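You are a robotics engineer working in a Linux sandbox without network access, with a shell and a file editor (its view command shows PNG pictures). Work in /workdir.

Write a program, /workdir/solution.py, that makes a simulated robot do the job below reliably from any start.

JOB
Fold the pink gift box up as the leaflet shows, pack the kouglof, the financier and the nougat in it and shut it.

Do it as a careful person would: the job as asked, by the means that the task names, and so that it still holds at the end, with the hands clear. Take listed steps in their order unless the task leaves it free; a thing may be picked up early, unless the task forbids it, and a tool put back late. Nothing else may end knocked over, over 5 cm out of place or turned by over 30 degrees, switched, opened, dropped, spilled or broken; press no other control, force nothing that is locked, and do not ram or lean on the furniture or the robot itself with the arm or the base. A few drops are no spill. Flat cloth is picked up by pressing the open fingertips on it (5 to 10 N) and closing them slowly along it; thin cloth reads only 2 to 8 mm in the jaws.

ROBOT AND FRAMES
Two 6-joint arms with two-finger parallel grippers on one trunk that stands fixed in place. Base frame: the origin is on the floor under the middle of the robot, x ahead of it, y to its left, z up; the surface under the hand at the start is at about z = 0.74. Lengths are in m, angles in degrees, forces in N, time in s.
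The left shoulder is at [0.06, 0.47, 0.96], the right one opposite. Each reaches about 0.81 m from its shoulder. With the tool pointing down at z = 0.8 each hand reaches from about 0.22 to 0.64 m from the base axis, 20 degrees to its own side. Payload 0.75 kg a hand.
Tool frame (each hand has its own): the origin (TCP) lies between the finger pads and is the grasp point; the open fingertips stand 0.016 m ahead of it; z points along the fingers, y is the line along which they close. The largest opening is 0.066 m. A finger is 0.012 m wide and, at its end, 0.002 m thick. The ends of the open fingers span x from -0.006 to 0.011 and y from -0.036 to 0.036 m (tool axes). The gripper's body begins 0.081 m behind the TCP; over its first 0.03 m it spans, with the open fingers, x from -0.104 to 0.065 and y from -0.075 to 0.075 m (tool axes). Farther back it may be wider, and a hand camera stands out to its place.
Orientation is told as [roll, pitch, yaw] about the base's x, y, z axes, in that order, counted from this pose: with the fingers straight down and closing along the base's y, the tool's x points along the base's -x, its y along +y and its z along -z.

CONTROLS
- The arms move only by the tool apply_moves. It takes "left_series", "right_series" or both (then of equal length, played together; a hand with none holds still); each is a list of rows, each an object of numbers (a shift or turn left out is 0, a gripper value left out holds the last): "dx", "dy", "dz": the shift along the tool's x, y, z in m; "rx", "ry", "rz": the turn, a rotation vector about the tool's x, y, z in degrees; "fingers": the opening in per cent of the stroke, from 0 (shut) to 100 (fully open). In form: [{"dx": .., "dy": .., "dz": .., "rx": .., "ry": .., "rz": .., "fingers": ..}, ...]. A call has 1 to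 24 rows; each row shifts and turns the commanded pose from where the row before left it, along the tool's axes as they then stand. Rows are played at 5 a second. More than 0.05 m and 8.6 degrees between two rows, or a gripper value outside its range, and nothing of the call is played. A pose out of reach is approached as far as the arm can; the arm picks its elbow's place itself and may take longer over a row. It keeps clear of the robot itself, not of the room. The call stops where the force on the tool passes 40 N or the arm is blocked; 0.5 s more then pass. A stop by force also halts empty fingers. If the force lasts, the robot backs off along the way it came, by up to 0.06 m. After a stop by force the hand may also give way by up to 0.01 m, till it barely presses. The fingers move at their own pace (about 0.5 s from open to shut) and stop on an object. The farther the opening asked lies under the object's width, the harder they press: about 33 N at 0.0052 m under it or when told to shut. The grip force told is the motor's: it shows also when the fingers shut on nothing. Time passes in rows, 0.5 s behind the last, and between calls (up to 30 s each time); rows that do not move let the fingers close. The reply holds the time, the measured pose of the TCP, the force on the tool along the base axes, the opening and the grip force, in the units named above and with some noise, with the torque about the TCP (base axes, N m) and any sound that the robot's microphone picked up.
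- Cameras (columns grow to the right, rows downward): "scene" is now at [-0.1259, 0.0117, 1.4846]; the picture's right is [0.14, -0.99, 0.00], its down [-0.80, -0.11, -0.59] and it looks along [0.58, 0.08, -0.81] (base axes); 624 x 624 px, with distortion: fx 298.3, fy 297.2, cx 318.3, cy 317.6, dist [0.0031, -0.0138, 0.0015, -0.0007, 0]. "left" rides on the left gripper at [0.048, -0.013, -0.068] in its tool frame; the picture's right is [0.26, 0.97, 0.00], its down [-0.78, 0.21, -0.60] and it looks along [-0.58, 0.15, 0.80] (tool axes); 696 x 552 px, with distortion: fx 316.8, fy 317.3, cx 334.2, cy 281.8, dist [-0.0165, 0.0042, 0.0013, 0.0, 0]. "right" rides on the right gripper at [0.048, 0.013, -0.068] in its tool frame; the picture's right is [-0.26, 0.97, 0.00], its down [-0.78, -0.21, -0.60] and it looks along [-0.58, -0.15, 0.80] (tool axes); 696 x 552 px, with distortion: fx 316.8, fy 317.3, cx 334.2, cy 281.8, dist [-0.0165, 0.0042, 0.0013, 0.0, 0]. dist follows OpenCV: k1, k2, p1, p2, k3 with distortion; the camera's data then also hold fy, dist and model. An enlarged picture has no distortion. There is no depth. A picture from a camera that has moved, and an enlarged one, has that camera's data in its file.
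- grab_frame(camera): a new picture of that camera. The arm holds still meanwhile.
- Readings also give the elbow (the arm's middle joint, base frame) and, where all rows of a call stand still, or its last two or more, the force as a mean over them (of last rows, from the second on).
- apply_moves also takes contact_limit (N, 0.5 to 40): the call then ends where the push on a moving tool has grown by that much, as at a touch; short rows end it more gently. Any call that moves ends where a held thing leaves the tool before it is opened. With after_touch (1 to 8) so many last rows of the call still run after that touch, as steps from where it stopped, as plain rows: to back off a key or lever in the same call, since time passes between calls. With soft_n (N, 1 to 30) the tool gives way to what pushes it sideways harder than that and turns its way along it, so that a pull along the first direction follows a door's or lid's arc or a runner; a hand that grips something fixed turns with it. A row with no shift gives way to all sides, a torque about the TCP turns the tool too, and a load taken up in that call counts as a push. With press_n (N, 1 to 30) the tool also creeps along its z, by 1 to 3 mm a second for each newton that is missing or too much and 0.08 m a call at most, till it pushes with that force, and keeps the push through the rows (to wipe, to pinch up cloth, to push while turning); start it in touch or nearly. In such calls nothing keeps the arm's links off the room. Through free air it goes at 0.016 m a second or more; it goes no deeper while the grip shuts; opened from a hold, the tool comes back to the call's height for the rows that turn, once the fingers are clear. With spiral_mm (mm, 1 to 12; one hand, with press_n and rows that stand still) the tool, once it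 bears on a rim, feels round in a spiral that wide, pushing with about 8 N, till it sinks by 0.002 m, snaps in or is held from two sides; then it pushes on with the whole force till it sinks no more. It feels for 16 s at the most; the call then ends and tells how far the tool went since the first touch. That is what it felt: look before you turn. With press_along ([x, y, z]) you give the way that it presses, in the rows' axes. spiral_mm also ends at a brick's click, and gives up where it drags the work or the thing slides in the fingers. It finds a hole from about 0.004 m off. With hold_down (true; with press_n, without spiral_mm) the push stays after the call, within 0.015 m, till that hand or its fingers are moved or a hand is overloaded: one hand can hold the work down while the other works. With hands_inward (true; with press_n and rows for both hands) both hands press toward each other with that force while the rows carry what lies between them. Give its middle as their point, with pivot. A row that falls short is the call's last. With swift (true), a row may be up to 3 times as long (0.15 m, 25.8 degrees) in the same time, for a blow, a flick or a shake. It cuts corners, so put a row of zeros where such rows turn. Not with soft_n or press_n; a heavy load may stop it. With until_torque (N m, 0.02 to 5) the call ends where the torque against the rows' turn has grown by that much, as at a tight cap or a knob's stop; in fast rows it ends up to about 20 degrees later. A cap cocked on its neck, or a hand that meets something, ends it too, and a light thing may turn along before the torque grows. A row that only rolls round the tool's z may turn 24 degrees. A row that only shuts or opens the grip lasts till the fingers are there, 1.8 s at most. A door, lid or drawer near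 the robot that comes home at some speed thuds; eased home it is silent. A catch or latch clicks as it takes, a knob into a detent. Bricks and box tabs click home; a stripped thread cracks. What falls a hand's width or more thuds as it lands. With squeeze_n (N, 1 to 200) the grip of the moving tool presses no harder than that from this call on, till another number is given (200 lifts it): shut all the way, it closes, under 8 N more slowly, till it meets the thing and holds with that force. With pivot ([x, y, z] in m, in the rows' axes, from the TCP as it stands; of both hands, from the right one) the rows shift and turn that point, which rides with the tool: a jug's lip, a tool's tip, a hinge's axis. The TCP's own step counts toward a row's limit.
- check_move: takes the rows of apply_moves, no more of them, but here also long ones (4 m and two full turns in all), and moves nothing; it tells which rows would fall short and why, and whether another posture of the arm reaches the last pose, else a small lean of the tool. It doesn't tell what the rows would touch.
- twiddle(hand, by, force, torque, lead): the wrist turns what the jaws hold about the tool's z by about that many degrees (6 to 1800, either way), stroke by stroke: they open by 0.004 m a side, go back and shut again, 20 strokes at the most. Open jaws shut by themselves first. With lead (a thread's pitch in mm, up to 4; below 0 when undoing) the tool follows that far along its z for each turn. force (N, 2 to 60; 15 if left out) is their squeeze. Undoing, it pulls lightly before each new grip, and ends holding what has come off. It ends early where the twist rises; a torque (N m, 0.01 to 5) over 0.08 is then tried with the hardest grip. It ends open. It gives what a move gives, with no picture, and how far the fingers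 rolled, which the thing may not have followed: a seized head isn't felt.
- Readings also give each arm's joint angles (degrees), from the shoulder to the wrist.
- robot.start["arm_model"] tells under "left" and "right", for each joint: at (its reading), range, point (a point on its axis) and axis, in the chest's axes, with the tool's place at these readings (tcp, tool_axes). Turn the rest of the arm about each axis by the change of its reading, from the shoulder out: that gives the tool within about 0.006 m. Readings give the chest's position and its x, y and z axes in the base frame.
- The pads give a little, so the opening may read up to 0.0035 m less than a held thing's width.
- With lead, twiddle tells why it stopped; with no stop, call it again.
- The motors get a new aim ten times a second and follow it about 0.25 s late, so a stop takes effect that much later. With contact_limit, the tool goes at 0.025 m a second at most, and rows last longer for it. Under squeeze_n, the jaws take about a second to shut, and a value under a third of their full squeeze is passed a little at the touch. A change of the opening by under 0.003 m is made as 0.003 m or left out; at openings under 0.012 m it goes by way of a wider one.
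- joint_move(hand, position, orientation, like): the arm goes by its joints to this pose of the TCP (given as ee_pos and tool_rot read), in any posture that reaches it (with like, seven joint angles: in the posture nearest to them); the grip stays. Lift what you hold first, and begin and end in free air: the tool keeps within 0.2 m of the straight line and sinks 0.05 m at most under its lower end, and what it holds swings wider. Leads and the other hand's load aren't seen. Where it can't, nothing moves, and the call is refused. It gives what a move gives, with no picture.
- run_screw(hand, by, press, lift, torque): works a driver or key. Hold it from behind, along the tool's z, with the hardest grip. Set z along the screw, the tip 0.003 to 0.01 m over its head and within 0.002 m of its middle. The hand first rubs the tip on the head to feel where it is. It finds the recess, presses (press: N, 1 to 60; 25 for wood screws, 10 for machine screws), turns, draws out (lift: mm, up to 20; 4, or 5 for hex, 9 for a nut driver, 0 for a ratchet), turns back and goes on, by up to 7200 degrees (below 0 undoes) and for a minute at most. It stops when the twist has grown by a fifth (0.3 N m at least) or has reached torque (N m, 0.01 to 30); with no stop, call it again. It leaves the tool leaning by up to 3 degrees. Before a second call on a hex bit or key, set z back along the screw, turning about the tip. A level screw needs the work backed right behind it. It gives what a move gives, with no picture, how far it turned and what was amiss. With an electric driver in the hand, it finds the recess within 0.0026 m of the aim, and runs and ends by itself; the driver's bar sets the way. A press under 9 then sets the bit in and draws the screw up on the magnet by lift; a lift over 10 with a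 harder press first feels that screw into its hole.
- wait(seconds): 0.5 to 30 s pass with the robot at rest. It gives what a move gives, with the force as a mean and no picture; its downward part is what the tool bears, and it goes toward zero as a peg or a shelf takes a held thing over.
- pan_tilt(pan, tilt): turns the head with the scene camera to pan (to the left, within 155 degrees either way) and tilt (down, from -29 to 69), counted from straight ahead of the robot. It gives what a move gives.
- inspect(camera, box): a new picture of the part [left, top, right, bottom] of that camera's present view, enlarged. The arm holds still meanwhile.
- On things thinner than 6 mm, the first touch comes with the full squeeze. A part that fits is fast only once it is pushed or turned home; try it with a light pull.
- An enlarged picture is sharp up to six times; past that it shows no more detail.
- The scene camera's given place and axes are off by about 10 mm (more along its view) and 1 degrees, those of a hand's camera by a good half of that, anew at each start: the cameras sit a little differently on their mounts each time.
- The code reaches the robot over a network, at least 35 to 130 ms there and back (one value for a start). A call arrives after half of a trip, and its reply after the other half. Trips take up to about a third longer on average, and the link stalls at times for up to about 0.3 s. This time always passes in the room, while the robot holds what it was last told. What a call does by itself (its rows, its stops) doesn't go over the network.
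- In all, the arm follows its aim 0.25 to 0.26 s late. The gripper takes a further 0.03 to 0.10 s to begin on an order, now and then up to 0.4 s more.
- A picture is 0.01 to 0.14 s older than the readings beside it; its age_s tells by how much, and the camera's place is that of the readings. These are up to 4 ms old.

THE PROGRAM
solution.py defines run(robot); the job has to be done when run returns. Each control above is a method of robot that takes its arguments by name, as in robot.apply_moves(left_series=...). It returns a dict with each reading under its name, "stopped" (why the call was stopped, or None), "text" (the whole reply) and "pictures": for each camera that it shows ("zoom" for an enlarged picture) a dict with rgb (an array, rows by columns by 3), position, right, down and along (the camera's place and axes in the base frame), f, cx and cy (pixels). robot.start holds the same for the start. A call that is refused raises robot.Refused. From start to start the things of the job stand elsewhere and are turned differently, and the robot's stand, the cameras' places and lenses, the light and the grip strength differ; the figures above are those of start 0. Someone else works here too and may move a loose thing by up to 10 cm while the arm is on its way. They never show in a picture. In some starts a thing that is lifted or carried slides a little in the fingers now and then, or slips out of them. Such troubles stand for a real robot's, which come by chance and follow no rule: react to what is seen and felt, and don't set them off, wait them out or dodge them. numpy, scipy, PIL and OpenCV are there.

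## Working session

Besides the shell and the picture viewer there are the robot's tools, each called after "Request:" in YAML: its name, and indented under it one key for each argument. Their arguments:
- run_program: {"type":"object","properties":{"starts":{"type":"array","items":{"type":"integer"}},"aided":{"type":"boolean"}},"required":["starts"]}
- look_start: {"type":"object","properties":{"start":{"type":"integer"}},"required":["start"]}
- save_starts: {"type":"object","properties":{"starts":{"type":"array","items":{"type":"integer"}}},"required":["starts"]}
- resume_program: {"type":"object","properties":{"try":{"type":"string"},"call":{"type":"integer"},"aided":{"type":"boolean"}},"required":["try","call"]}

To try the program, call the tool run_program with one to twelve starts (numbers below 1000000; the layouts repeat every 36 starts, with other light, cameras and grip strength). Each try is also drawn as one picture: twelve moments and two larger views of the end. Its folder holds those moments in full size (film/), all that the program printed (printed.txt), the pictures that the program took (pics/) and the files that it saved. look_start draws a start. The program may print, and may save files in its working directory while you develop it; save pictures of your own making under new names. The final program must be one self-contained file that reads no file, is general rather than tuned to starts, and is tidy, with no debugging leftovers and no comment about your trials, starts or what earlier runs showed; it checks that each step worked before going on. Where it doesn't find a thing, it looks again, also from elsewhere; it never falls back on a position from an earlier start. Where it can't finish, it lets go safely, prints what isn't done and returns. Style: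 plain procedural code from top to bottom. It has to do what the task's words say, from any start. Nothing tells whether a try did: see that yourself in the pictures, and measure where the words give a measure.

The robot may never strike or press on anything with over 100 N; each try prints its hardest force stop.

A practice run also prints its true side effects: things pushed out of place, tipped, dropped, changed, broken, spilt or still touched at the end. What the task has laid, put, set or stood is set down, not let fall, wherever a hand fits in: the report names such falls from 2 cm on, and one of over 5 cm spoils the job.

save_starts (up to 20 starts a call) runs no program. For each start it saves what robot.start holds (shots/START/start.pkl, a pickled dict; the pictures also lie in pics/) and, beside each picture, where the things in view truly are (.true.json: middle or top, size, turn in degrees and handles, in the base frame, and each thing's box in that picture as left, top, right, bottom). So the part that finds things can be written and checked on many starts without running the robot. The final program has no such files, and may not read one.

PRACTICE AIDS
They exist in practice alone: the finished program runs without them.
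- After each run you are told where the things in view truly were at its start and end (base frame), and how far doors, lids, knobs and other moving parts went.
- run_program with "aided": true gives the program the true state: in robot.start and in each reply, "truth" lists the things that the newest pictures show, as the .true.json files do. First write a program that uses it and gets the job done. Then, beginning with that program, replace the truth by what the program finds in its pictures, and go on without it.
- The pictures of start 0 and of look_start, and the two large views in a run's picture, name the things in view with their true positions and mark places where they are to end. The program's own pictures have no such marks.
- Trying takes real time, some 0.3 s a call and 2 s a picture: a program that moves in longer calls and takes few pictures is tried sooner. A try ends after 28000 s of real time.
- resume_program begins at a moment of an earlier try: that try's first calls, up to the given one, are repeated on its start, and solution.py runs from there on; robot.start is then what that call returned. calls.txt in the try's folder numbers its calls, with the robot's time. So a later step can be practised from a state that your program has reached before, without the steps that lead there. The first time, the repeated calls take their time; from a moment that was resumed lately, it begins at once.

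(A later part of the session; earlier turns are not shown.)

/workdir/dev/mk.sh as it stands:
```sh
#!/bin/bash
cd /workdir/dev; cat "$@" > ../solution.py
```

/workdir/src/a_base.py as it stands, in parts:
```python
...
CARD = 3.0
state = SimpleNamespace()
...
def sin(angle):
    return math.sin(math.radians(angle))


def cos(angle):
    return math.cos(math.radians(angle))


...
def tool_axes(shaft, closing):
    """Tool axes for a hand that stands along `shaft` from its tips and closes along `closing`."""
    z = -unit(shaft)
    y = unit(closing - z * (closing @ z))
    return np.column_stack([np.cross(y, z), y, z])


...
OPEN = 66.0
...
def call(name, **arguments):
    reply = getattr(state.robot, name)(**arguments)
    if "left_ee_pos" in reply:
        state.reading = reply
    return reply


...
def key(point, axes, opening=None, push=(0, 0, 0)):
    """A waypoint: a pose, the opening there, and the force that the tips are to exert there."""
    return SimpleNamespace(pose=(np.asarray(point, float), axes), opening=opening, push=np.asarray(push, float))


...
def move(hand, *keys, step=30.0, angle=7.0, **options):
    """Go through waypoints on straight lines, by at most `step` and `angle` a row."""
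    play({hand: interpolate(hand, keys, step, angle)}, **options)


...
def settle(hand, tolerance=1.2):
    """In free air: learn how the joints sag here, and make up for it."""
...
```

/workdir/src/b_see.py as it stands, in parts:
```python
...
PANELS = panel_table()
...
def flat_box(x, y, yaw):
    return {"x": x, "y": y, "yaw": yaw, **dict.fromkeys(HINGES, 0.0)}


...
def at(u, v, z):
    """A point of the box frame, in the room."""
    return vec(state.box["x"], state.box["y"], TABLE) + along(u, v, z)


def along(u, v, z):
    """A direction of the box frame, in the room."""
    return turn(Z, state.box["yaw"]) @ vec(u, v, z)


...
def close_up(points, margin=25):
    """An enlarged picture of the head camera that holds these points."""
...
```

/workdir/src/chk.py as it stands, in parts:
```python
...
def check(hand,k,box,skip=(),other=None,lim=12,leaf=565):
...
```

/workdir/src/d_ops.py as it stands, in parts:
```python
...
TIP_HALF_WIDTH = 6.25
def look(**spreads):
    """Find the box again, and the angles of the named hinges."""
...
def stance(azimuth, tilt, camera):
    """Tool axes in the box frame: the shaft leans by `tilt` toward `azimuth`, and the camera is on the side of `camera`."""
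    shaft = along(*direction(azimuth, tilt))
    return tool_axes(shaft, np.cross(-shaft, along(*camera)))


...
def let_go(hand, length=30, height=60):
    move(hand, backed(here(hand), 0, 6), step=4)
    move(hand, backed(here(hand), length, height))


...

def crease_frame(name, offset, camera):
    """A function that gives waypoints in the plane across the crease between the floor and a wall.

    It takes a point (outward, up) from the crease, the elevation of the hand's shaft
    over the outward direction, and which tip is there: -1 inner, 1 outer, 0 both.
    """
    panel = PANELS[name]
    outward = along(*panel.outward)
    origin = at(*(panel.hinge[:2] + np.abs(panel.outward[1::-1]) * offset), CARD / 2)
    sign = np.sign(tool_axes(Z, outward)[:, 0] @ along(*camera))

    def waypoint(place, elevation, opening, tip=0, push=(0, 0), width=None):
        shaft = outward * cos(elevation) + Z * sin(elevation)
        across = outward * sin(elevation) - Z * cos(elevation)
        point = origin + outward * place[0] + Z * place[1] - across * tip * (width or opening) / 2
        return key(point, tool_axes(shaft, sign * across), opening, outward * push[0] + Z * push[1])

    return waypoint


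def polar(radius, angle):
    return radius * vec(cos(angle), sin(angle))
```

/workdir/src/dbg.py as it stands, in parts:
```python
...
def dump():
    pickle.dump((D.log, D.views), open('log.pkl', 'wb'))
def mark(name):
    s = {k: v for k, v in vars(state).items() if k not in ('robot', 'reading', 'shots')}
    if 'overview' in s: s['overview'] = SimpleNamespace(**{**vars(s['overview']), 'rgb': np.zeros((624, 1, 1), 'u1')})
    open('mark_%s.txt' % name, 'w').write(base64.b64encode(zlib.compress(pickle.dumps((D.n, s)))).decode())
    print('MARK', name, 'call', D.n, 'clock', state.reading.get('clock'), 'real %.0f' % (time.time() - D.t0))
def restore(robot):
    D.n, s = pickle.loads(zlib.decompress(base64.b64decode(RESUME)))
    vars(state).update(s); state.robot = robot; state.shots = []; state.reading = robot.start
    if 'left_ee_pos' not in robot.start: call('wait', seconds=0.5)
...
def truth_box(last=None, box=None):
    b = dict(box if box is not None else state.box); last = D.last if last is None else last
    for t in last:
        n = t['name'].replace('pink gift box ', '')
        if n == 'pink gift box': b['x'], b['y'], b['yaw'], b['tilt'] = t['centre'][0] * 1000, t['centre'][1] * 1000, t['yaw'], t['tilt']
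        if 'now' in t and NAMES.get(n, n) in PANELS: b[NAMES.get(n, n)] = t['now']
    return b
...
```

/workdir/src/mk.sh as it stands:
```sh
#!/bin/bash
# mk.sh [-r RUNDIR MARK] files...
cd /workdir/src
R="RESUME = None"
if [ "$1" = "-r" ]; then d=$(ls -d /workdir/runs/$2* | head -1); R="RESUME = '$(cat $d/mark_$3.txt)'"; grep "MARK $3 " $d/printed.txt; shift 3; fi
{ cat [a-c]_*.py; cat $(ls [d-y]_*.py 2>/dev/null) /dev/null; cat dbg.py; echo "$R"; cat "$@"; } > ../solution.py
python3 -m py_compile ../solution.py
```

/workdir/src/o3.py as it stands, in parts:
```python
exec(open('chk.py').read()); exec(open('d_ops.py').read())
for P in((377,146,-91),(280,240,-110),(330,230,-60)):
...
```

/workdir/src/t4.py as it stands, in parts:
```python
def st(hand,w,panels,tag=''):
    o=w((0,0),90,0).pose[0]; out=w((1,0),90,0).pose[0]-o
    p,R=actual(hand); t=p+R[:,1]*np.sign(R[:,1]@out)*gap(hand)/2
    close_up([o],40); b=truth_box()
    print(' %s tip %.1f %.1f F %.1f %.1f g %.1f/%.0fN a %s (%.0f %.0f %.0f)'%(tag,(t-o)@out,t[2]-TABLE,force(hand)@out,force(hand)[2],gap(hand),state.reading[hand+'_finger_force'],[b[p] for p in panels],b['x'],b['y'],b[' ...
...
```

```bash
cd /workdir/src; cat t4.py; echo ------; cat t5.py; echo ------; cat chk.py; echo -----; cat off.py; cat ../dev/mont.py
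```

```text
def st(hand,w,panels,tag=''):
    o=w((0,0),90,0).pose[0]; out=w((1,0),90,0).pose[0]-o
    p,R=actual(hand); t=p+R[:,1]*np.sign(R[:,1]@out)*gap(hand)/2
    close_up([o],40); b=truth_box()
    print(' %s tip %.1f %.1f F %.1f %.1f g %.1f/%.0fN a %s (%.0f %.0f %.0f)'%(tag,(t-o)@out,t[2]-TABLE,force(hand)@out,force(hand)[2],gap(hand),state.reading[hand+'_finger_force'],[b[p] for p in panels],b['x'],b['y'],b['yaw']))
def share(hand,w):
    a,b=w((0,0),90,0).pose[0],w((1,0),90,0).pose[0]
    return np.array(state.reading[hand+'_moment'])@np.cross(b-a,Z)*1000/33
def scoop(hand,w,hinge,width,panels,lean=45,squeeze=12,down=18,clear=5):
    o=hinge+width+clear-OPEN; e=86
    arrive(hand,w((o+OPEN,6),e,OPEN,1)); m0=share(hand,w)
    move(hand,w((o+OPEN,-1.5),e,OPEN,1,(0,5-down)),step=3)
    while e<91:
        m=share(hand,w)-m0; print('     e %.1f m %.1f Fz %.1f z %.1f'%(e,m,force(hand)[2],actual(hand)[0][2]-TABLE))
        if m<-0.4*force(hand)[2]: break
        e+=0.5; move(hand,w((o+OPEN,-1.5),e,OPEN,1,(0,5-down)))
    real=width+hinge-o
    move(hand,*[w((o,1.5),e,real-12,-1,(0,3-down),real)]*4,step=2,squeeze_n=squeeze); st(hand,w,panels,'squeezed')
    for lo,hi in((e+3,90+lean),):
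        move(hand,*[w((o,2),a,real-14,-1,(0,3-down),real-2) for a in np.arange(lo,hi+1,3)]); st(hand,w,panels,hi)
    g=gap(hand)
    move(hand,w((o,2),90+lean,g,-1,(0,0),g),w((o,9),90+lean,OPEN,-1,(0,0),g),squeeze_n=200)
    move(hand,w((o,50),90+lean,OPEN,-1),w((o,70),90,OPEN,-1)); st(hand,w,panels,'off')
def run(robot):
    try:
        restore(robot)
        hand='left'; w=crease_frame('front',-25,(1,0,0)); e=78; width=57.3
        scoop(hand,w,0,57.3,['front'],38,18,25); look(); mark('s1'); a0=state.box['front']
        w=crease_frame('front',-25,(1,0,0))
        move(hand,w((68,40),e,OPEN,1),w((64,5),e,OPEN,1)); settle(hand)
        move(hand,w((64,0),e,OPEN,1,(0,-1)),w((54,0),e,OPEN,1,(-7,0)),step=3); st(hand,w,['front'],'in')
        def path(a):
            depth=np.interp(a,(a0,20,50),(a0,max(a0,8),15)); el=e
            tip=polar(57.3,a)-polar(depth,el) if a<el else polar(57.3-depth,a)
            return w(tip+polar(1.5,a-90),el,OPEN,1,polar(np.interp(a,(5,30,140),(9,8,10)),max(a,np.interp(a,(20,50),(65,75)))+90))
        for lo,hi in((a0,34),(34,54),(52,72),(72,92),(92,112),(112,132),(132,144),(144,152)):
            move('left',*[path(a) for a in np.arange(lo,hi+1,4)],step=5); st(hand,w,['front'],hi)
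            if truth_box()['front']<10: return
        for k in range(2):
            move('left',*[path(a) for a in np.arange(148,80,-8)],w((25,50),e,OPEN,1)); st(hand,w,['front'],'released')
            if k==0:
                move('left',*[path(a) for a in np.arange(80,153,8)]); call('wait',seconds=15); st(hand,w,['front'],'again')
        let_go('left'); look(); mark('front')
    except Trouble as e: print('TROUBLE',e)
    finally: dump()
------
def st(hand,w,panels,tag=''):
    o=w((0,0),90,0).pose[0]; out=w((1,0),90,0).pose[0]-o
    p,R=actual(hand); t=p+R[:,1]*np.sign(R[:,1]@out)*gap(hand)/2
    close_up([o],40); b=truth_box()
    print(' %s tip %.1f %.1f F %.1f %.1f g %.1f/%.0fN a %s (%.0f %.0f %.0f)'%(tag,(t-o)@out,t[2]-TABLE,force(hand)@out,force(hand)[2],gap(hand),state.reading[hand+'_finger_force'],[b[p] for p in panels],b['x'],b['y'],b['yaw']))
def share(hand,w):
    a,b=w((0,0),90,0).pose[0],w((1,0),90,0).pose[0]
    return np.array(state.reading[hand+'_moment'])@np.cross(b-a,Z)*1000/33
def scoop(hand,w,hinge,width,panels,lean=45,squeeze=12,down=18,clear=5):
    o=hinge+width+clear-OPEN; e=86
    arrive(hand,w((o+OPEN,6),e,OPEN,1)); m0=share(hand,w)
    move(hand,w((o+OPEN,-1.5),e,OPEN,1,(0,5-down)),step=3)
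    while e<91:
        m=share(hand,w)-m0; print('     e %.1f m %.1f Fz %.1f z %.1f'%(e,m,force(hand)[2],actual(hand)[0][2]-TABLE))
        if m<-0.4*force(hand)[2]: break
        e+=0.5; move(hand,w((o+OPEN,-1.5),e,OPEN,1,(0,5-down)))
    real=width+hinge-o
    move(hand,*[w((o,1.5),e,real-12,-1,(0,3-down),real)]*4,step=2,squeeze_n=squeeze); st(hand,w,panels,'squeezed')
    for a in np.arange(96,90+lean+1,4):
        try: move(hand,w((o,2),a,real-14,-1,(0,3-down),real-2),angle=3)
        except Trouble as t: print(t)
        st(hand,w,panels,a)
        if a in(104,112,120): 
            photograph(hand); r=state.reading; print('      el %.1f'%np.degrees(np.arccos(-actual(hand)[1][:,2]@(w((1,0),90,0).pose[0]-w((0,0),90,0).pose[0]))))
        if truth_box()[panels[0]]<a-100: break
    g=gap(hand)
    move(hand,w((o,2),90+lean,g,-1,(0,0),g),w((o,9),90+lean,OPEN,-1,(0,0),g),squeeze_n=200)
    move(hand,w((o,50),90+lean,OPEN,-1),w((o,70),90,OPEN,-1)); st(hand,w,panels,'off')
def run(robot):
    try:
        restore(robot)
        hand='left'; w=crease_frame('front',-25,(1,0,0)); e=78; width=57.3
        scoop(hand,w,0,57.3,['front'],42,14,20); look(); mark('s1'); a0=state.box['front']
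    except Trouble as e: print('TROUBLE',e)
    finally: dump()
------
# offline: reach and clearance
exec(open('/workdir/src/a_base.py').read()); exec(open('/workdir/src/b_see.py').read())
np.set_printoptions(linewidth=200, suppress=True, precision=0)
state.arms={h:SimpleNamespace(offset=np.zeros(6)) for h in HANDS}
def block(x,y,d,n=9):
    g=[np.linspace(a,b,max(2,int(abs(b-a)/n)+1)) for a,b in(x,y,d)]
    P=np.array(list(itertools.product(*g))); s=np.any([(P[:,i]==g[i][0])|(P[:,i]==g[i][-1]) for i in range(3)],0)
    return P[s]*(1,1,-1)
def parts(opening):
    F=[]
    for d in np.arange(0,98,4.):
        hw=6.25+21.75*min(d,71)/71; t=2+min(d,71)*0.4
        F+=[(x-3.5*min(d,71)/71,opening/2+y,-d) for x in np.linspace(-hw,hw,5) for y in(0,t)]
    F=np.array(F); tip=F[:,2]>-50
    return {'fing':np.r_[F[~tip],F[~tip]*(1,-1,1)],'tips':np.r_[F[tip],F[tip]*(1,-1,1)],'rail':block((-34,27),(-75,75),(97,116)),'brkt':block((-108,-34),(-21,21),(112,151)),
            'cam':block((40,62),(-23,23),(74,100)),'body':block((-35,35),(-35,35),(116,250),14)}
def cloud(k): return {n:k.pose[0]+P@k.pose[1].T for n,P in parts(OPEN if k.opening is None else k.opening).items()}
def to_panel(P,box,name,placed):
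    A,s=placed[name]; L=(P-s)@A; O=PANELS[name].outline[:,:2]; a,b=O,np.roll(O,-1,0); e=b-a
    t=np.clip(np.einsum('pij,ij->pi',L[:,None,:2]-a,e)/(e*e).sum(1),0,1); d=np.linalg.norm(L[:,None,:2]-a-t[...,None]*e,axis=2).min(1)
    ins=(((a[:,1]>L[:,1:2])!=(b[:,1]>L[:,1:2]))&(L[:,:1]<a[:,0]+(L[:,1:2]-a[:,1])*e[:,0]/(e[:,1]+1e-9))).sum(1)%2
    return (np.hypot(d*(1-ins),L[:,2]-1.5)-1.5).min()
def check(hand,k,box,skip=(),other=None,lim=12,leaf=565):
    C=cloud(k); pl=placements(box); out=[]
    for n,P in C.items():
        c={'table':P[:,2].min()-TABLE,'plat':np.maximum(P[:,0]-170,P[:,2]-833).min(),'leaf':np.maximum(leaf-P[:,0],P[:,2]-1005).min()}
        if n=='tips': del c['table']
        for name in PANELS:
            if name not in skip and (n!='tips' or abs(pl[name][0][2,2])<0.98): c[name]=to_panel(P,box,name,pl)
        if other is not None: c['hand']=min(np.linalg.norm(P[::3,None]-Q[::3],axis=2).min() for Q in cloud(other).values())
        out+=['%s-%s %.0f'%(n,o,v) for o,v in c.items() if v<lim]
    q=inverse(hand,k.pose)
    return '%s %s %s'%('ok ' if reachable(hand,k.pose,3) else 'NO ',q,', '.join(out))
def panel_key(box,name,u,v,heading,flip,opening=0,push=(0,0,0)):
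    axes,shift=placements(box)[name]
    return key(shift+axes@vec(u,v,CARD/2),tool_axes(axes@direction(heading,90),flip*axes[:,2]),opening,push)
-----
import sys,glob
src=open('/workdir/solution.py').read(); exec(src)
def load(run):
    d=sorted(glob.glob('/workdir/runs/%s*'%run))[0]; return pickle.load(open(d+'/log.pkl','rb'))
#!/usr/bin/env python3
"""mont.py RUN kind [cols] [size] [from] [to] -> /tmp/m.png"""
import sys,glob
from PIL import Image,ImageDraw
run=sorted(glob.glob(f'/workdir/runs/{int(sys.argv[1]):03d}_*'))[0] if sys.argv[1].isdigit() else (sorted(glob.glob('/workdir/runs/*'),key=lambda p:int(p.split('/')[-1].split('_')[0]))[-1] if sys.argv[1]=='L' else sys.argv[1])
kind=sys.argv[2]; cols=int(sys.argv[3]) if len(sys.argv)>3 else 3; sz=int(sys.argv[4]) if len(sys.argv)>4 else 480
fs=[f for f in glob.glob(run+'/pics/*.png') if any(k in f.split('/')[-1] for k in kind.split(',')) and not f.split('/')[-1].startswith('000')]
fs.sort(key=lambda f:int(f.split('/')[-1].split('_')[0]))
a=int(sys.argv[5]) if len(sys.argv)>5 else 0; b=int(sys.argv[6]) if len(sys.argv)>6 else None
print(run,len(fs)); fs=fs[a:b]
W=Image.new('RGB',(sz*cols,sz*((len(fs)+cols-1)//cols)))
for i,f in enumerate(fs):
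    im=Image.open(f); im.thumbnail((sz,sz),Image.LANCZOS); ImageDraw.Draw(im).text((3,3),f.split('/')[-1][:-4],fill=(0,0,255))
    W.paste(im,(sz*(i%cols),sz*(i//cols)))
W.save('/tmp/m.png')
```

View /workdir/start0/pics/000_scene.png

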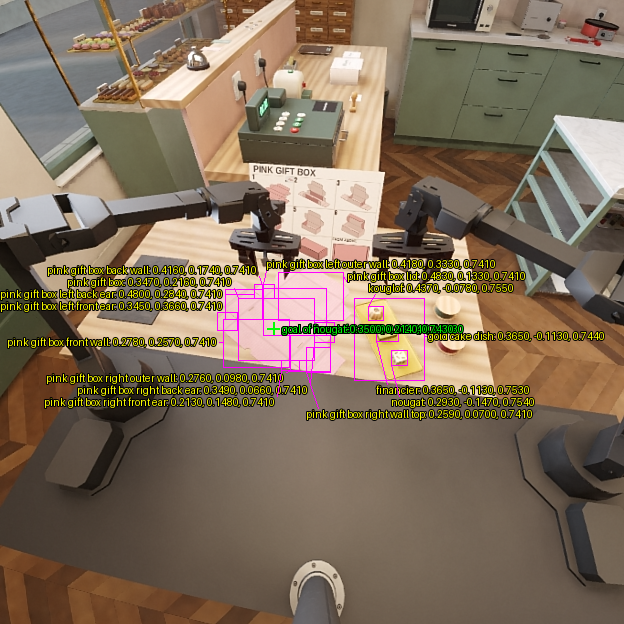

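```bash
cd /workdir; ls dev pics runs | head -120; ls runs/031*; cat runs/031*/printed.txt | tail -30
```

```text
dev:
cal1.py
col.py
d_ops_old.py
e1.py
e2.py
e3.py
e4.py
e5.py
e6.py
ex.py
id1.py
id2.py
id3.py
id4.py
kin.py
last.sh
lib0.py
mk.sh
mont.py
rect.py
top.py
vis0.py

pics:

runs:
002_start0
003_start8
004_start8
005_start8
006_start8
007_start8
008_start8
009_start8
010_start8
011_start8
012_start8
013_start8
014_start8
015_start8
016_start8
017_start8
018_start1
018_start2
018_start6
018_start8
019_start16
019_start7
019_start8
020_start8
021_start8
022_start8
023_start8
024_start8
025_start8
026_start8
027_start8
028_start8
029_start8
030_start8
031_start8
calls.txt
film
film.png
log.pkl
mark_s1.txt
pics
printed.txt
solution.py
     e 86.0 m 22.1 Fz 22.8 z 1.7
     e 86.5 m 21.4 Fz 19.1 z 1.4
     e 87.0 m -3.7 Fz 20.0 z 1.2
     e 87.5 m -20.7 Fz 19.4 z 1.4
 squeezed tip 56.5 0.5 F 3.4 19.3 g 56.6/11N a [0.4] (399 130 -91)
 96 tip 56.1 8.9 F 6.2 20.8 g 56.1/13N a [8.9] (399 130 -91)
 100 tip 55.4 12.5 F 5.5 19.9 g 56.0/13N a [12.5] (399 130 -91)
 104 tip 54.4 16.4 F 5.1 20.4 g 55.9/12N a [16.3] (399 130 -91)
      el 104.1
 108 tip 53.4 20.6 F 6.2 20.9 g 55.9/12N a [20.7] (399 130 -91)
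 112 tip 51.6 24.5 F 7.2 21.3 g 55.6/13N a [24.8] (399 130 -91)
      el 112.5
 116 tip 49.9 27.9 F 7.7 22.8 g 54.5/13N a [28.1] (399 130 -91)
 120 tip 47.8 31.4 F 7.1 22.7 g 54.5/13N a [32.2] (399 130 -91)
      el 120.1
 124 tip 45.5 34.9 F 6.5 22.7 g 54.5/13N a [36.2] (399 130 -91)
 128 tip 42.9 37.9 F 7.4 23.1 g 54.5/13N a [40.1] (399 130 -91)
 132 tip 40.3 41.2 F 7.8 25.5 g 54.5/13N a [44.3] (399 130 -91)
 off tip 64.3 69.4 F -2.2 -1.3 g 65.7/0N a [18.0] (399 130 -91)
#107 seen (406 133 -90.9) q 0.61 160 | true (399 130 -91.0) front 18
MARK s1 call 107 clock 151.5 real 70
```

```bash
cd /workdir; ls runs/002_start0/pics; python3 - <<'E'
import re
s=open('/workdir/src/t4.py').read()
head=s[:s.index('def share')]
body='''
def run(robot):
    try:
        restore(robot)
        hand='left'; e=78; width=57.3; a0=state.box['front']
        w=crease_frame('front',-25,(1,0,0))
        move(hand,w((68,40),e,OPEN,1),w((64,5),e,OPEN,1)); settle(hand)
        move(hand,w((64,0),e,OPEN,1,(0,-1)),w((54,0),e,OPEN,1,(-7,0)),step=3); st(hand,w,['front'],'in')
        def path(a):
            depth=np.interp(a,(a0,20,50),(a0,max(a0,8),15)); el=e
            tip=polar(57.3,a)-polar(depth,el) if a<el else polar(57.3-depth,a)
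            return w(tip+polar(1.5,a-90),el,OPEN,1,polar(np.interp(a,(5,30,140),(9,8,10)),max(a,np.interp(a,(20,50),(65,75)))+90))
        for lo,hi in((a0,34),(34,54),(52,72),(72,92),(92,112),(112,132),(132,144),(144,152)):
            move('left',*[path(a) for a in np.arange(lo,hi+1,4)],step=5); st(hand,w,['front'],hi)
            if truth_box()['front']<10: return
        for k in range(2):
            move('left',*[path(a) for a in np.arange(148,80,-8)],w((25,50),e,OPEN,1)); st(hand,w,['front'],'released')
            if k==0:
                move('left',*[path(a) for a in np.arange(80,153,8)]); call('wait',seconds=15); st(hand,w,['front'],'again')
        let_go('left'); look(); mark('front')
    except Trouble as e: print('TROUBLE',e)
    finally: dump()
'''
open('/workdir/src/t6.py','w').write(head+body)
E
cd src; ./mk.sh -r 031 s1 t6.py
```

```text
000_left.json
000_left.png
000_right.json
000_right.png
000_scene.json
000_scene.png
001_zoom.json
001_zoom.png
002_zoom.json
002_zoom.png
003_zoom.json
003_zoom.png
MARK s1 call 107 clock 151.5 real 70
```

Request:
resume_program:
  try: "031_start8"
  call: 107
  aided: true

```text
start 8: the program ran to its end; ended at 198 s after 31 calls; force stops 0; side effects: wj parcel is still touched; picture: runs/032_start8/film.png
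truly, at the start (base frame, m): pink gift box middle [0.377, 0.146, 0.741], turned -91.0 degrees; kouglof middle [0.586, -0.151, 0.755], turned 110.0 degrees; pink gift box inside top [0.381, 0.146, 0.743], turned -91.0 degrees; financier middle [0.51, -0.178, 0.753], turned 110.0 degrees; nougat middle [0.435, -0.205, 0.754], turned 110.0 degrees; pink gift box front wall middle [0.297, 0.148, 0.741], turned to 0.0 degrees (shut 90.0, open 0.0); pink gift box right front ear middle [0.295, 0.021, 0.741], turned to -0.0 degrees (shut 90.0, open 0.0); pink gift box back wall middle [0.458, 0.145, 0.741], turned to -0.0 degrees (shut 90.0, open 0.0); pink gift box left front ear middle [0.3, 0.275, 0.741], turned to -0.0 degrees (shut 90.0, open 0.0); pink gift box right outer wall middle [0.374, 0.009, 0.741], turned to -0.0 degrees (shut 90.0, open 0.0); pink gift box right inner wall middle [0.373, -0.055, 0.741], turned to 0.0 degrees (shut 90.0, open 0.0); pink gift box left outer wall middle [0.38, 0.284, 0.741], turned to -0.0 degrees (shut 90.0, open 0.0); pink gift box right wall top middle [0.374, -0.023, 0.741], turned to -0.0 degrees (shut 90.0, open 0.0); pink gift box right back ear middle [0.454, 0.018, 0.741], turned to 0.0 degrees (shut 90.0, open 0.0); pink gift box left wall top middle [0.38, 0.316, 0.741], turned to -0.0 degrees (shut 90.0, open 0.0); pink gift box left back ear middle [0.458, 0.272, 0.741], turned to 0.0 degrees (shut 90.0, open 0.0)
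truly, at the end (base frame, m): pink gift box middle [0.401, 0.13, 0.741], turned -92.0 degrees; kouglof middle [0.586, -0.151, 0.755], turned 110.0 degrees; pink gift box inside top [0.405, 0.13, 0.743], turned -92.0 degrees; financier middle [0.51, -0.178, 0.753], turned 110.0 degrees; nougat middle [0.435, -0.205, 0.754], turned 110.0 degrees; pink gift box back wall middle [0.482, 0.127, 0.742], turned to 0.2 degrees (shut 90.0, open 0.0); pink gift box front wall middle [0.35, 0.133, 0.77], turned to 89.1 degrees (shut 90.0, open 0.0); pink gift box right back ear middle [0.475, 0.0, 0.742], turned to 0.0 degrees (shut 90.0, open 0.0); pink gift box right outer wall middle [0.396, -0.007, 0.742], turned to 0.0 degrees (shut 90.0, open 0.0); pink gift box right front ear middle [0.337, 0.007, 0.769], turned to -19.5 degrees (shut 90.0, open 0.0); pink gift box right wall top middle [0.394, -0.039, 0.742], turned to -0.0 degrees (shut 90.0, open 0.0); pink gift box lid middle [0.561, 0.124, 0.742], turned to -0.0 degrees (shut 90.0, open 0.0); pink gift box right lid wing middle [0.556, 0.006, 0.742], turned to 0.0 degrees (shut 90.0, open 0.0); pink gift box right inner wall middle [0.393, -0.071, 0.742], turned to -0.0 degrees (shut 90.0, open 0.0); pink gift box left front ear middle [0.348, 0.259, 0.769], turned to -19.5 degrees (shut 90.0, open 0.0); pink gift box left back ear middle [0.486, 0.254, 0.742], turned to 0.0 degrees (shut 90.0, open 0.0)
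truly, parts that move: pink gift box front wall turns from 90 (shut) to 0 (open) degrees: 0 at the start, 0 to 149.3 on the way, 89.1 at the end; pink gift box right front ear turns from 90 (shut) to 0 (open) degrees: -0 at the start, -38.3 to -0 on the way, -19.5 at the end; pink gift box back wall turns from 90 (shut) to 0 (open) degrees: -0 at the start, -0 to 0.8 on the way, 0.2 at the end; pink gift box left front ear turns from 90 (shut) to 0 (open) degrees: -0 at the start, -38.3 to -0 on the way, -19.5 at the end; pink gift box right outer wall turns from 90 (shut) to 0 (open) degrees: -0 at the start, -0 to 0.1 on the way, 0 at the end; pink gift box right inner wall turns from 90 (shut) to 0 (open) degrees: 0 at the start, 0 to 0 on the way, -0 at the end; pink gift box left outer wall turns from 90 (shut) to 0 (open) degrees: -0 at the start, -0 to 0.2 on the way, 0.1 at the end; pink gift box right wall top turns from 90 (shut) to 0 (open) degrees: -0 at the start, -0 to -0 on the way, -0 at the end
 in tip 50.5 4.1 F 8.2 1.5 g 65.9/1N a [18.0] (399 130 -91)
 34 tip 42.7 18.1 F 7.2 -3.0 g 65.9/0N a [35.5] (399 130 -91)
 54 tip 26.7 34.0 F 4.3 -4.5 g 65.9/1N a [57.2] (399 130 -92)
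 72 tip 10.2 43.3 F 5.7 -3.3 g 65.9/1N a [75.6] (400 130 -92)
 92 tip -4.0 45.8 F 8.0 -2.3 g 65.9/0N a [92.4] (401 131 -92)
 112 tip -18.6 42.9 F 7.1 2.1 g 65.9/1N a [112.3] (401 131 -92)
 132 tip -31.2 35.5 F 5.5 4.0 g 65.9/1N a [131.0] (401 131 -92)
 144 tip -35.7 31.4 F 5.6 11.1 g 65.9/1N a [139.4] (401 131 -92)
 152 tip -38.4 28.0 F 7.0 15.4 g 65.9/0N a [144.6] (401 131 -92)
 released tip 25.6 51.5 F -2.7 -1.2 g 65.7/0N a [78.6] (401 131 -92)
 again tip -42.1 25.8 F 3.8 10.9 g 65.9/0N a [149.3] (401 130 -92)
 released tip 25.0 51.2 F -2.1 -1.7 g 65.7/0N a [89.1] (401 130 -92)
#138 seen (409 133 -92.0) q 0.53 151 | true (401 130 -92.0) front 89, lfe -20, rfe -20
MARK front call 138 clock 198.3 real 141
```

```bash
cd /workdir; python3 - <<'E'
s=open('/workdir/src/t6.py').read()
i=s.index('        for lo,hi in((a0,34)')
s=s[:i]+'''        move('left',*[path(a) for a in np.arange(a0,60,4)],step=5)
        def ang():
            close_up([at(0,0,0)],40); return truth_box()['front']
        for top,hold in((100,0),(100,0),(100,0),(100,5),(100,20),(100,60),(135,0),(135,10),(135,30)):
            move('left',*[path(a) for a in np.arange(60,top+1,5)])
            for t in [30]*(hold//30)+[hold%30]:
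                if t: call('wait',seconds=t)
            m=ang()
            move('left',*[path(a) for a in np.arange(top,59,-10)],w((45,35),e,OPEN,1)); r=ang(); call('wait',seconds=3)
            print(top,hold,'max',m,'set',r,ang(),state.reading['clock'])
    except Trouble as e: print('TROUBLE',e)
    finally: dump()
'''
open('/workdir/src/t7.py','w').write(s)
E
cd src; ./mk.sh -r 031 s1 t7.py
```

```text
MARK s1 call 107 clock 151.5 real 70
```

Request:
resume_program:
  try: "031_start8"
  call: 107
  aided: true

```text
start 8: the program ran to its end; ended at 372 s after 66 calls; force stops 0; side effects: wj parcel is still touched; picture: runs/033_start8/film.png
truly, at the start (base frame, m): pink gift box middle [0.377, 0.146, 0.741], turned -91.0 degrees; kouglof middle [0.586, -0.151, 0.755], turned 110.0 degrees; pink gift box inside top [0.381, 0.146, 0.743], turned -91.0 degrees; financier middle [0.51, -0.178, 0.753], turned 110.0 degrees; nougat middle [0.435, -0.205, 0.754], turned 110.0 degrees; pink gift box front wall middle [0.297, 0.148, 0.741], turned to 0.0 degrees (shut 90.0, open 0.0); pink gift box right front ear middle [0.295, 0.021, 0.741], turned to -0.0 degrees (shut 90.0, open 0.0); pink gift box back wall middle [0.458, 0.145, 0.741], turned to -0.0 degrees (shut 90.0, open 0.0); pink gift box left front ear middle [0.3, 0.275, 0.741], turned to -0.0 degrees (shut 90.0, open 0.0); pink gift box right outer wall middle [0.374, 0.009, 0.741], turned to -0.0 degrees (shut 90.0, open 0.0); pink gift box right inner wall middle [0.373, -0.055, 0.741], turned to 0.0 degrees (shut 90.0, open 0.0); pink gift box left outer wall middle [0.38, 0.284, 0.741], turned to -0.0 degrees (shut 90.0, open 0.0); pink gift box right wall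 top middle [0.374, -0.023, 0.741], turned to -0.0 degrees (shut 90.0, open 0.0); pink gift box right back ear middle [0.454, 0.018, 0.741], turned to 0.0 degrees (shut 90.0, open 0.0); pink gift box left wall top middle [0.38, 0.316, 0.741], turned to -0.0 degrees (shut 90.0, open 0.0); pink gift box left back ear middle [0.458, 0.272, 0.741], turned to 0.0 degrees (shut 90.0, open 0.0)
truly, at the end (base frame, m): pink gift box middle [0.403, 0.131, 0.741], turned -93.0 degrees; pink gift box inside top [0.407, 0.13, 0.743], turned -93.0 degrees; financier middle [0.51, -0.178, 0.753], turned 110.0 degrees; nougat middle [0.435, -0.205, 0.754], turned 110.0 degrees; pink gift box front wall middle [0.347, 0.134, 0.77], turned to 80.1 degrees (shut 90.0, open 0.0); pink gift box back wall middle [0.484, 0.126, 0.742], turned to 0.1 degrees (shut 90.0, open 0.0); pink gift box right back ear middle [0.475, -0.001, 0.742], turned to 0.1 degrees (shut 90.0, open 0.0); pink gift box right outer wall middle [0.396, -0.007, 0.742], turned to 0.0 degrees (shut 90.0, open 0.0); pink gift box left front ear middle [0.354, 0.261, 0.769], turned to -0.9 degrees (shut 90.0, open 0.0); pink gift box right front ear middle [0.34, 0.007, 0.769], turned to -0.9 degrees (shut 90.0, open 0.0); pink gift box right wall top middle [0.394, -0.039, 0.742], turned to -0.0 degrees (shut 90.0, open 0.0); pink gift box lid middle [0.563, 0.122, 0.742], turned to -0.0 degrees (shut 90.0, open 0.0); pink gift box left outer wall middle [0.411, 0.268, 0.742], turned to 0.0 degrees (shut 90.0, open 0.0); pink gift box right lid wing middle [0.556, 0.004, 0.742], turned to 0.0 degrees (shut 90.0, open 0.0); pink gift box right inner wall middle [0.392, -0.07, 0.742], turned to -0.0 degrees (shut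 90.0, open 0.0); pink gift box left wall top middle [0.413, 0.3, 0.742], turned to -0.0 degrees (shut 90.0, open 0.0)
truly, parts that move: pink gift box front wall turns from 90 (shut) to 0 (open) degrees: 0 at the start, 0 to 134.7 on the way, 80.1 at the end; pink gift box right front ear turns from 90 (shut) to 0 (open) degrees: -0 at the start, -0.9 to -0 on the way, -0.9 at the end; pink gift box back wall turns from 90 (shut) to 0 (open) degrees: -0 at the start, -0 to 0.2 on the way, 0.1 at the end; pink gift box left front ear turns from 90 (shut) to 0 (open) degrees: -0 at the start, -0.9 to -0 on the way, -0.9 at the end; pink gift box right outer wall turns from 90 (shut) to 0 (open) degrees: -0 at the start, -0 to 0.1 on the way, 0 at the end; pink gift box right inner wall turns from 90 (shut) to 0 (open) degrees: 0 at the start, 0 to 0 on the way, -0 at the end; pink gift box left outer wall turns from 90 (shut) to 0 (open) degrees: -0 at the start, -0 to 0.1 on the way, 0 at the end; pink gift box right wall top turns from 90 (shut) to 0 (open) degrees: -0 at the start, -0 to -0 on the way, -0 at the end
 in tip 50.7 4.9 F 7.5 1.5 g 65.9/1N a [18.1] (399 130 -91)
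100 0 max 97.9 set 49.0 49.0 168.4
100 0 max 102.5 set 53.3 53.3 177.0
100 0 max 102.5 set 55.5 55.5 185.6
100 5 max 102.9 set 59.5 59.5 199.9
100 20 max 105.0 set 61.4 61.4 229.1
100 60 max 105.1 set 61.5 61.5 298.9
135 0 max 132.2 set 69.7 69.7 309.5
135 10 max 134.4 set 79.6 79.6 330.7
135 30 max 134.7 set 80.1 80.1 371.9
```

```bash
cd /workdir/dev; cat top.py; python3 top.py; ls -t /tmp/*.png | head -3
```

```text
import pickle,numpy as np,cv2,sys
T=[]
for s in range(20):
    p=pickle.load(open(f'/workdir/shots/{s}/start.pkl','rb'))['pictures']['scene']
    xx,yy=np.meshgrid(np.arange(800,80,-3.),np.arange(620,-480,-3.),indexing='ij')
    X=np.dstack([xx,yy,np.full_like(xx,740)])/1000; d=X-p['position']; z=d@p['along']
    x=(p['cx']+p['f']*(d@p['right'])/z).astype('f4'); y=(p['cy']+p['f']*(d@p['down'])/z).astype('f4')
    w=cv2.remap(p['rgb'],x,y,cv2.INTER_CUBIC).copy()
    for k in range(100,801,100): cv2.line(w,(0,(800-k)//3),(8,(800-k)//3),(0,0,255),1)
    for k in range(-400,601,100): cv2.line(w,((620-k)//3,230 if k else 215),((620-k)//3,240),(255,255,0),1)
    cv2.putText(w,str(s),(12,16),0,0.6,(255,0,0),2); T.append(w)
cv2.imwrite('/tmp/r.png',np.vstack([np.hstack(T[i:i+4]) for i in range(0,20,4)])[...,::-1])
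/tmp/r.png
/tmp/m.png
/tmp/leaf.png
```

View /tmp/r.png

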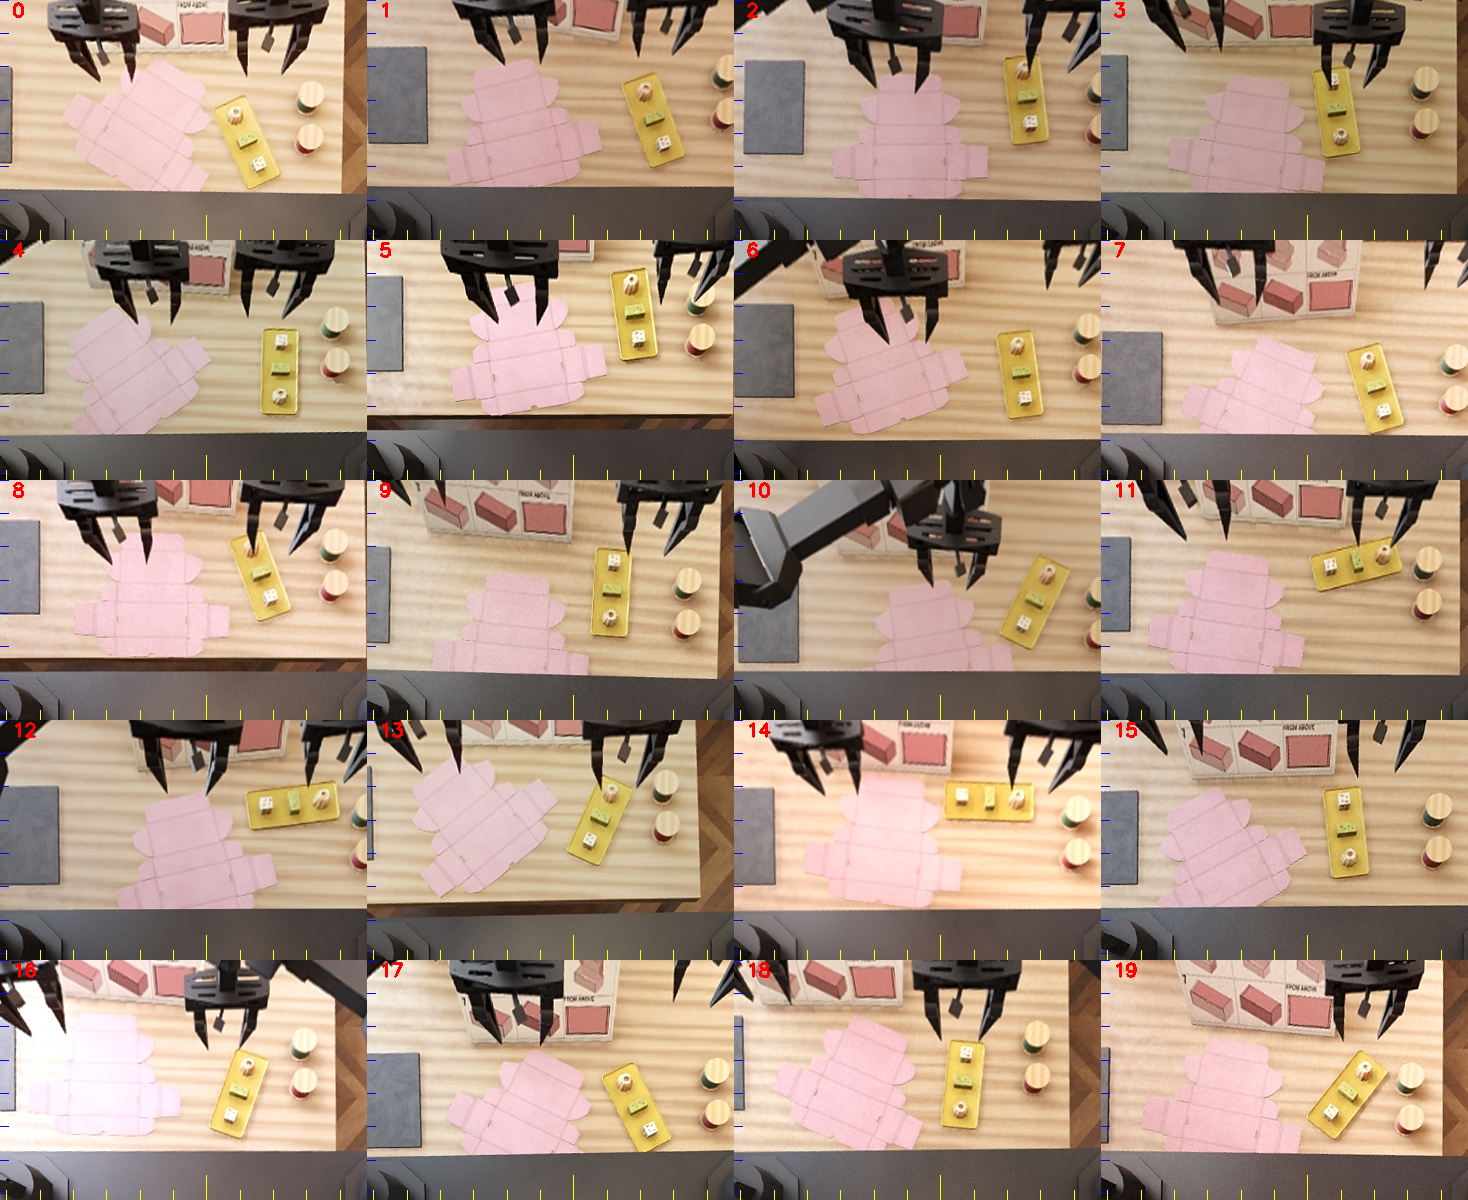

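View /tmp/leaf.png

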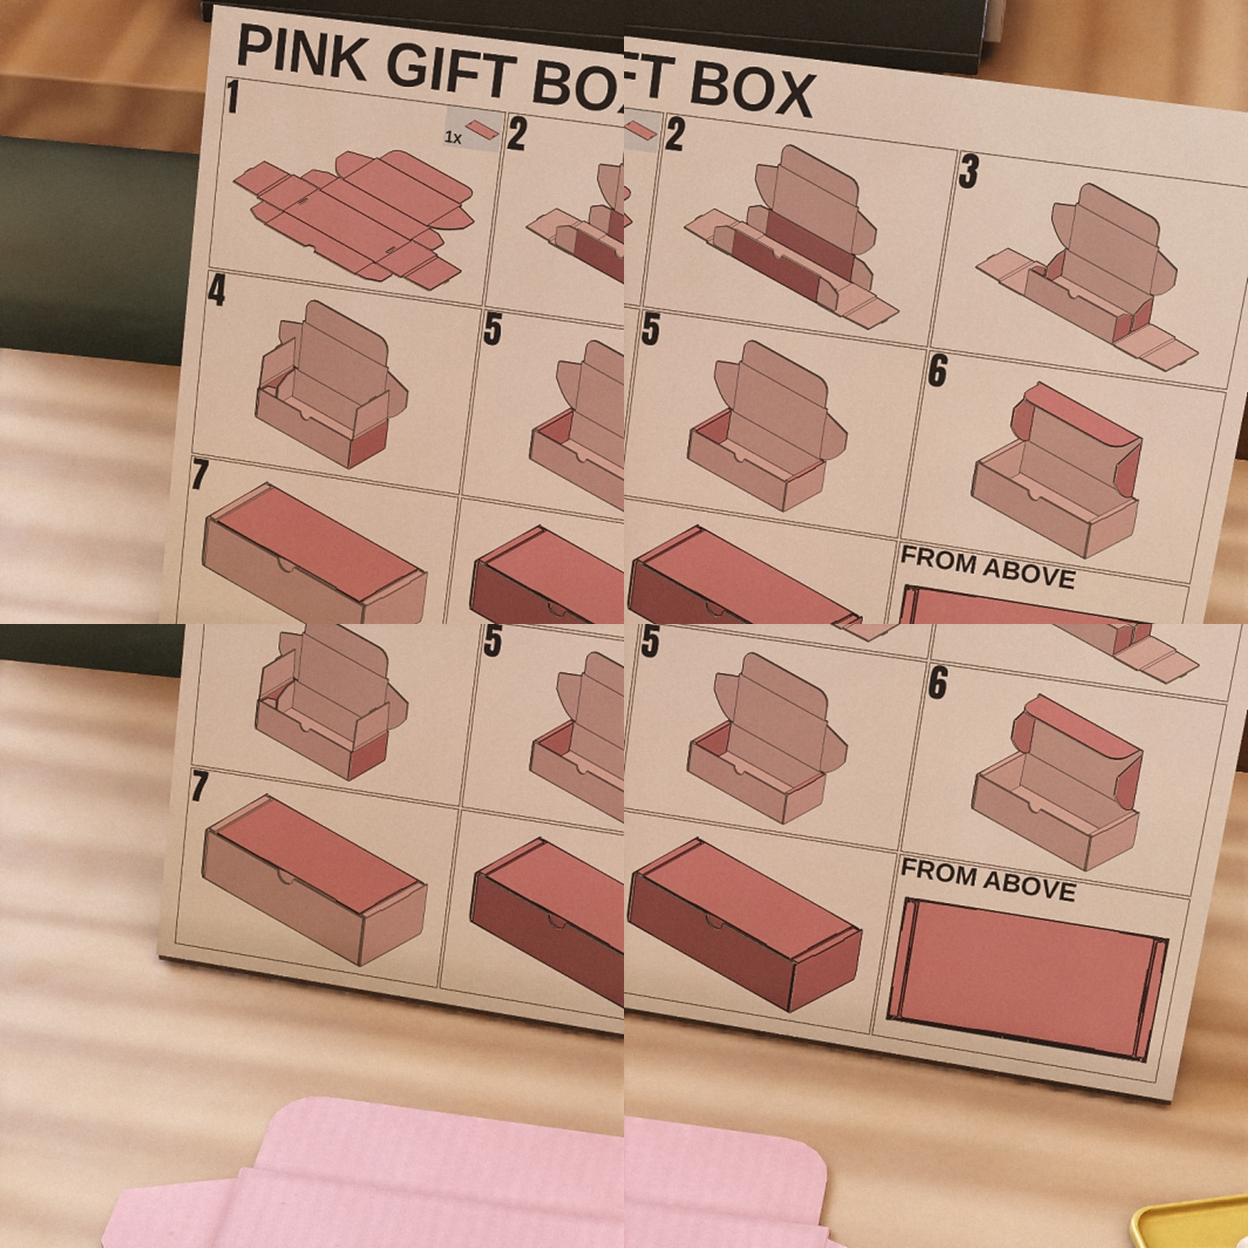

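```bash
cd /workdir/src; python3 - <<'E'
s=open('d_ops.py').read()
i=s.index('def crease_frame'); j=s.index('def polar')
s=s[:i]+'''def crease_frame(name, offset, camera, side=0):
    """A function that gives waypoints in a plane across the crease between the floor and a wall.

    It takes a point (outward, up) from the crease, the elevation of the hand's shaft
    over the outward direction, and which tip is there: -1 inner, 1 outer, 0 both.
    The shaft leans out of that plane by `side`, toward the side where the camera is.
    """
    panel = PANELS[name]
    outward, aside = along(*panel.outward), along(*camera)
    origin = at(*(panel.hinge[:2] + np.abs(panel.outward[1::-1]) * offset), CARD / 2)
    sign = np.sign(tool_axes(Z, outward)[:, 0] @ aside)

    def waypoint(place, elevation, opening, tip=0, push=(0, 0), width=None):
        shaft = outward * cos(elevation) + Z * sin(elevation)
        across = outward * sin(elevation) - Z * cos(elevation)
        point = (origin + outward * place[0] + Z * place[1] - across * tip * (width or opening) / 2
                 + shaft * TIP_HALF_WIDTH * abs(sin(side)))
        return key(point, tool_axes(shaft * cos(side) + aside * sin(side), sign * across), opening,
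                   outward * push[0] + Z * push[1])

    return waypoint


'''+s[j:]
open('d_ops.py','w').write(s)
E
cat > o4.py <<'E'
exec(open('chk.py').read()); exec(open('d_ops.py').read())
for x,y,leaf in((240,195,565),(240,250,565),(325,195,700),(325,255,700)):
    state.box=flat_box(x,y,-90); print('---',x,y)
    for cam in(1,-1):
        h=key(at(160,20,4),stance(0,40,(0,cam,0)),0); print('hold',cam,check('right',h,{**state.box,'back':135},('right outer','right top'),leaf=leaf))
    for cam,side in((1,-20),(-1,20)):
        w=crease_frame('back',50,(cam,0,0),side)
        for a,e in((0,84),(45,80),(90,78),(137,78)):
            k=w(polar(209 if a==0 else 195,a),e,30,1); print(cam,side,a,check('left',k,{**state.box,'back':a},('flap',),h,leaf=leaf))
E
python3 o4.py
```

```text
--- 240 195
hold 1 ok  [ 62.  40. 104.  91.  18. 157.] tips-right back ear 9, brkt-plat -17
hold -1 ok  [ 61.  40. 103.  89.  18. -22.] tips-right back ear 9
1 -20 0 ok  [ 29.  48.  76.  26.  54. 105.] rail-leaf -8
1 -20 45 ok  [ 32.  26.  87.  24.  66. 114.] 
1 -20 90 ok  [ 44.   4. 109.  25.  64. 125.] 
1 -20 137 ok  [ 65.  -4. 132.  29.  41. 137.] 
-1 20 0 ok  [ 30.  49.  75.  25.  54. -74.] rail-leaf -8
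-1 20 45 ok  [ 33.  27.  86.  24.  66. -65.] 
-1 20 90 ok  [ 44.   5. 107.  25.  64. -54.] 
-1 20 137 ok  [ 65.  -3. 131.  29.  42. -42.] 
--- 240 250
hold 1 NO  [  65.   46.   90.   68.   17. -177.] tips-right back ear 9, brkt-plat -17
hold -1 ok  [64. 46. 89. 67. 18.  4.] tips-right back ear 9
1 -20 0 ok  [23. 44. 84. 27. 52. 98.] rail-leaf -8
1 -20 45 ok  [ 26.  22.  95.  25.  65. 107.] 
1 -20 90 ok  [ 37.  -2. 116.  26.  65. 118.] 
1 -20 137 ok  [ 59. -13. 142.  30.  43. 130.] 
-1 20 0 ok  [ 24.  44.  83.  26.  52. -81.] rail-leaf -8
-1 20 45 ok  [ 27.  22.  94.  25.  66. -72.] 
-1 20 90 ok  [ 38.  -1. 115.  25.  65. -61.] 
-1 20 137 ok  [ 60. -12. 140.  30.  43. -49.] 
--- 325 195
hold 1 NO  [ 52.  46.  91.  68.  25. 173.] tips-right back ear 9
hold -1 ok  [52. 46. 90. 67. 26. -6.] tips-right back ear 9
1 -20 0 NO  [ 25.  66.  40.  22.  72. 110.] 
1 -20 45 ok  [ 28.  41.  61.  23.  78. 114.] 
1 -20 90 ok  [ 36.  16.  92.  24.  71. 120.] 
1 -20 137 ok  [ 51.   4. 123.  29.  49. 124.] 
-1 20 0 NO  [ 26.  67.  38.  22.  73. -69.] 
-1 20 45 ok  [ 28.  42.  59.  23.  79. -65.] 
-1 20 90 ok  [ 36.  16.  91.  24.  71. -59.] 
-1 20 137 ok  [ 52.   4. 122.  29.  49. -55.] 
--- 325 255
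hold 1 ok  [  57.   53.   75.   53.   27. -166.] tips-right back ear 9
hold -1 ok  [56. 53. 74. 52. 27. 14.] tips-right back ear 9
1 -20 0 ok  [ 19.  59.  54.  23.  67. 102.] 
1 -20 45 ok  [ 22.  36.  71.  23.  76. 107.] 
1 -20 90 ok  [ 29.  10. 101.  25.  71. 112.] 
1 -20 137 ok  [ 43.  -4. 132.  30.  50. 116.] 
-1 20 0 ok  [ 20.  59.  53.  23.  68. -77.] 
-1 20 45 ok  [ 22.  36.  70.  23.  77. -72.] 
-1 20 90 ok  [ 29.  11.  99.  25.  72. -67.] 
-1 20 137 ok  [ 44.  -3. 131.  30.  50. -63.] 
```

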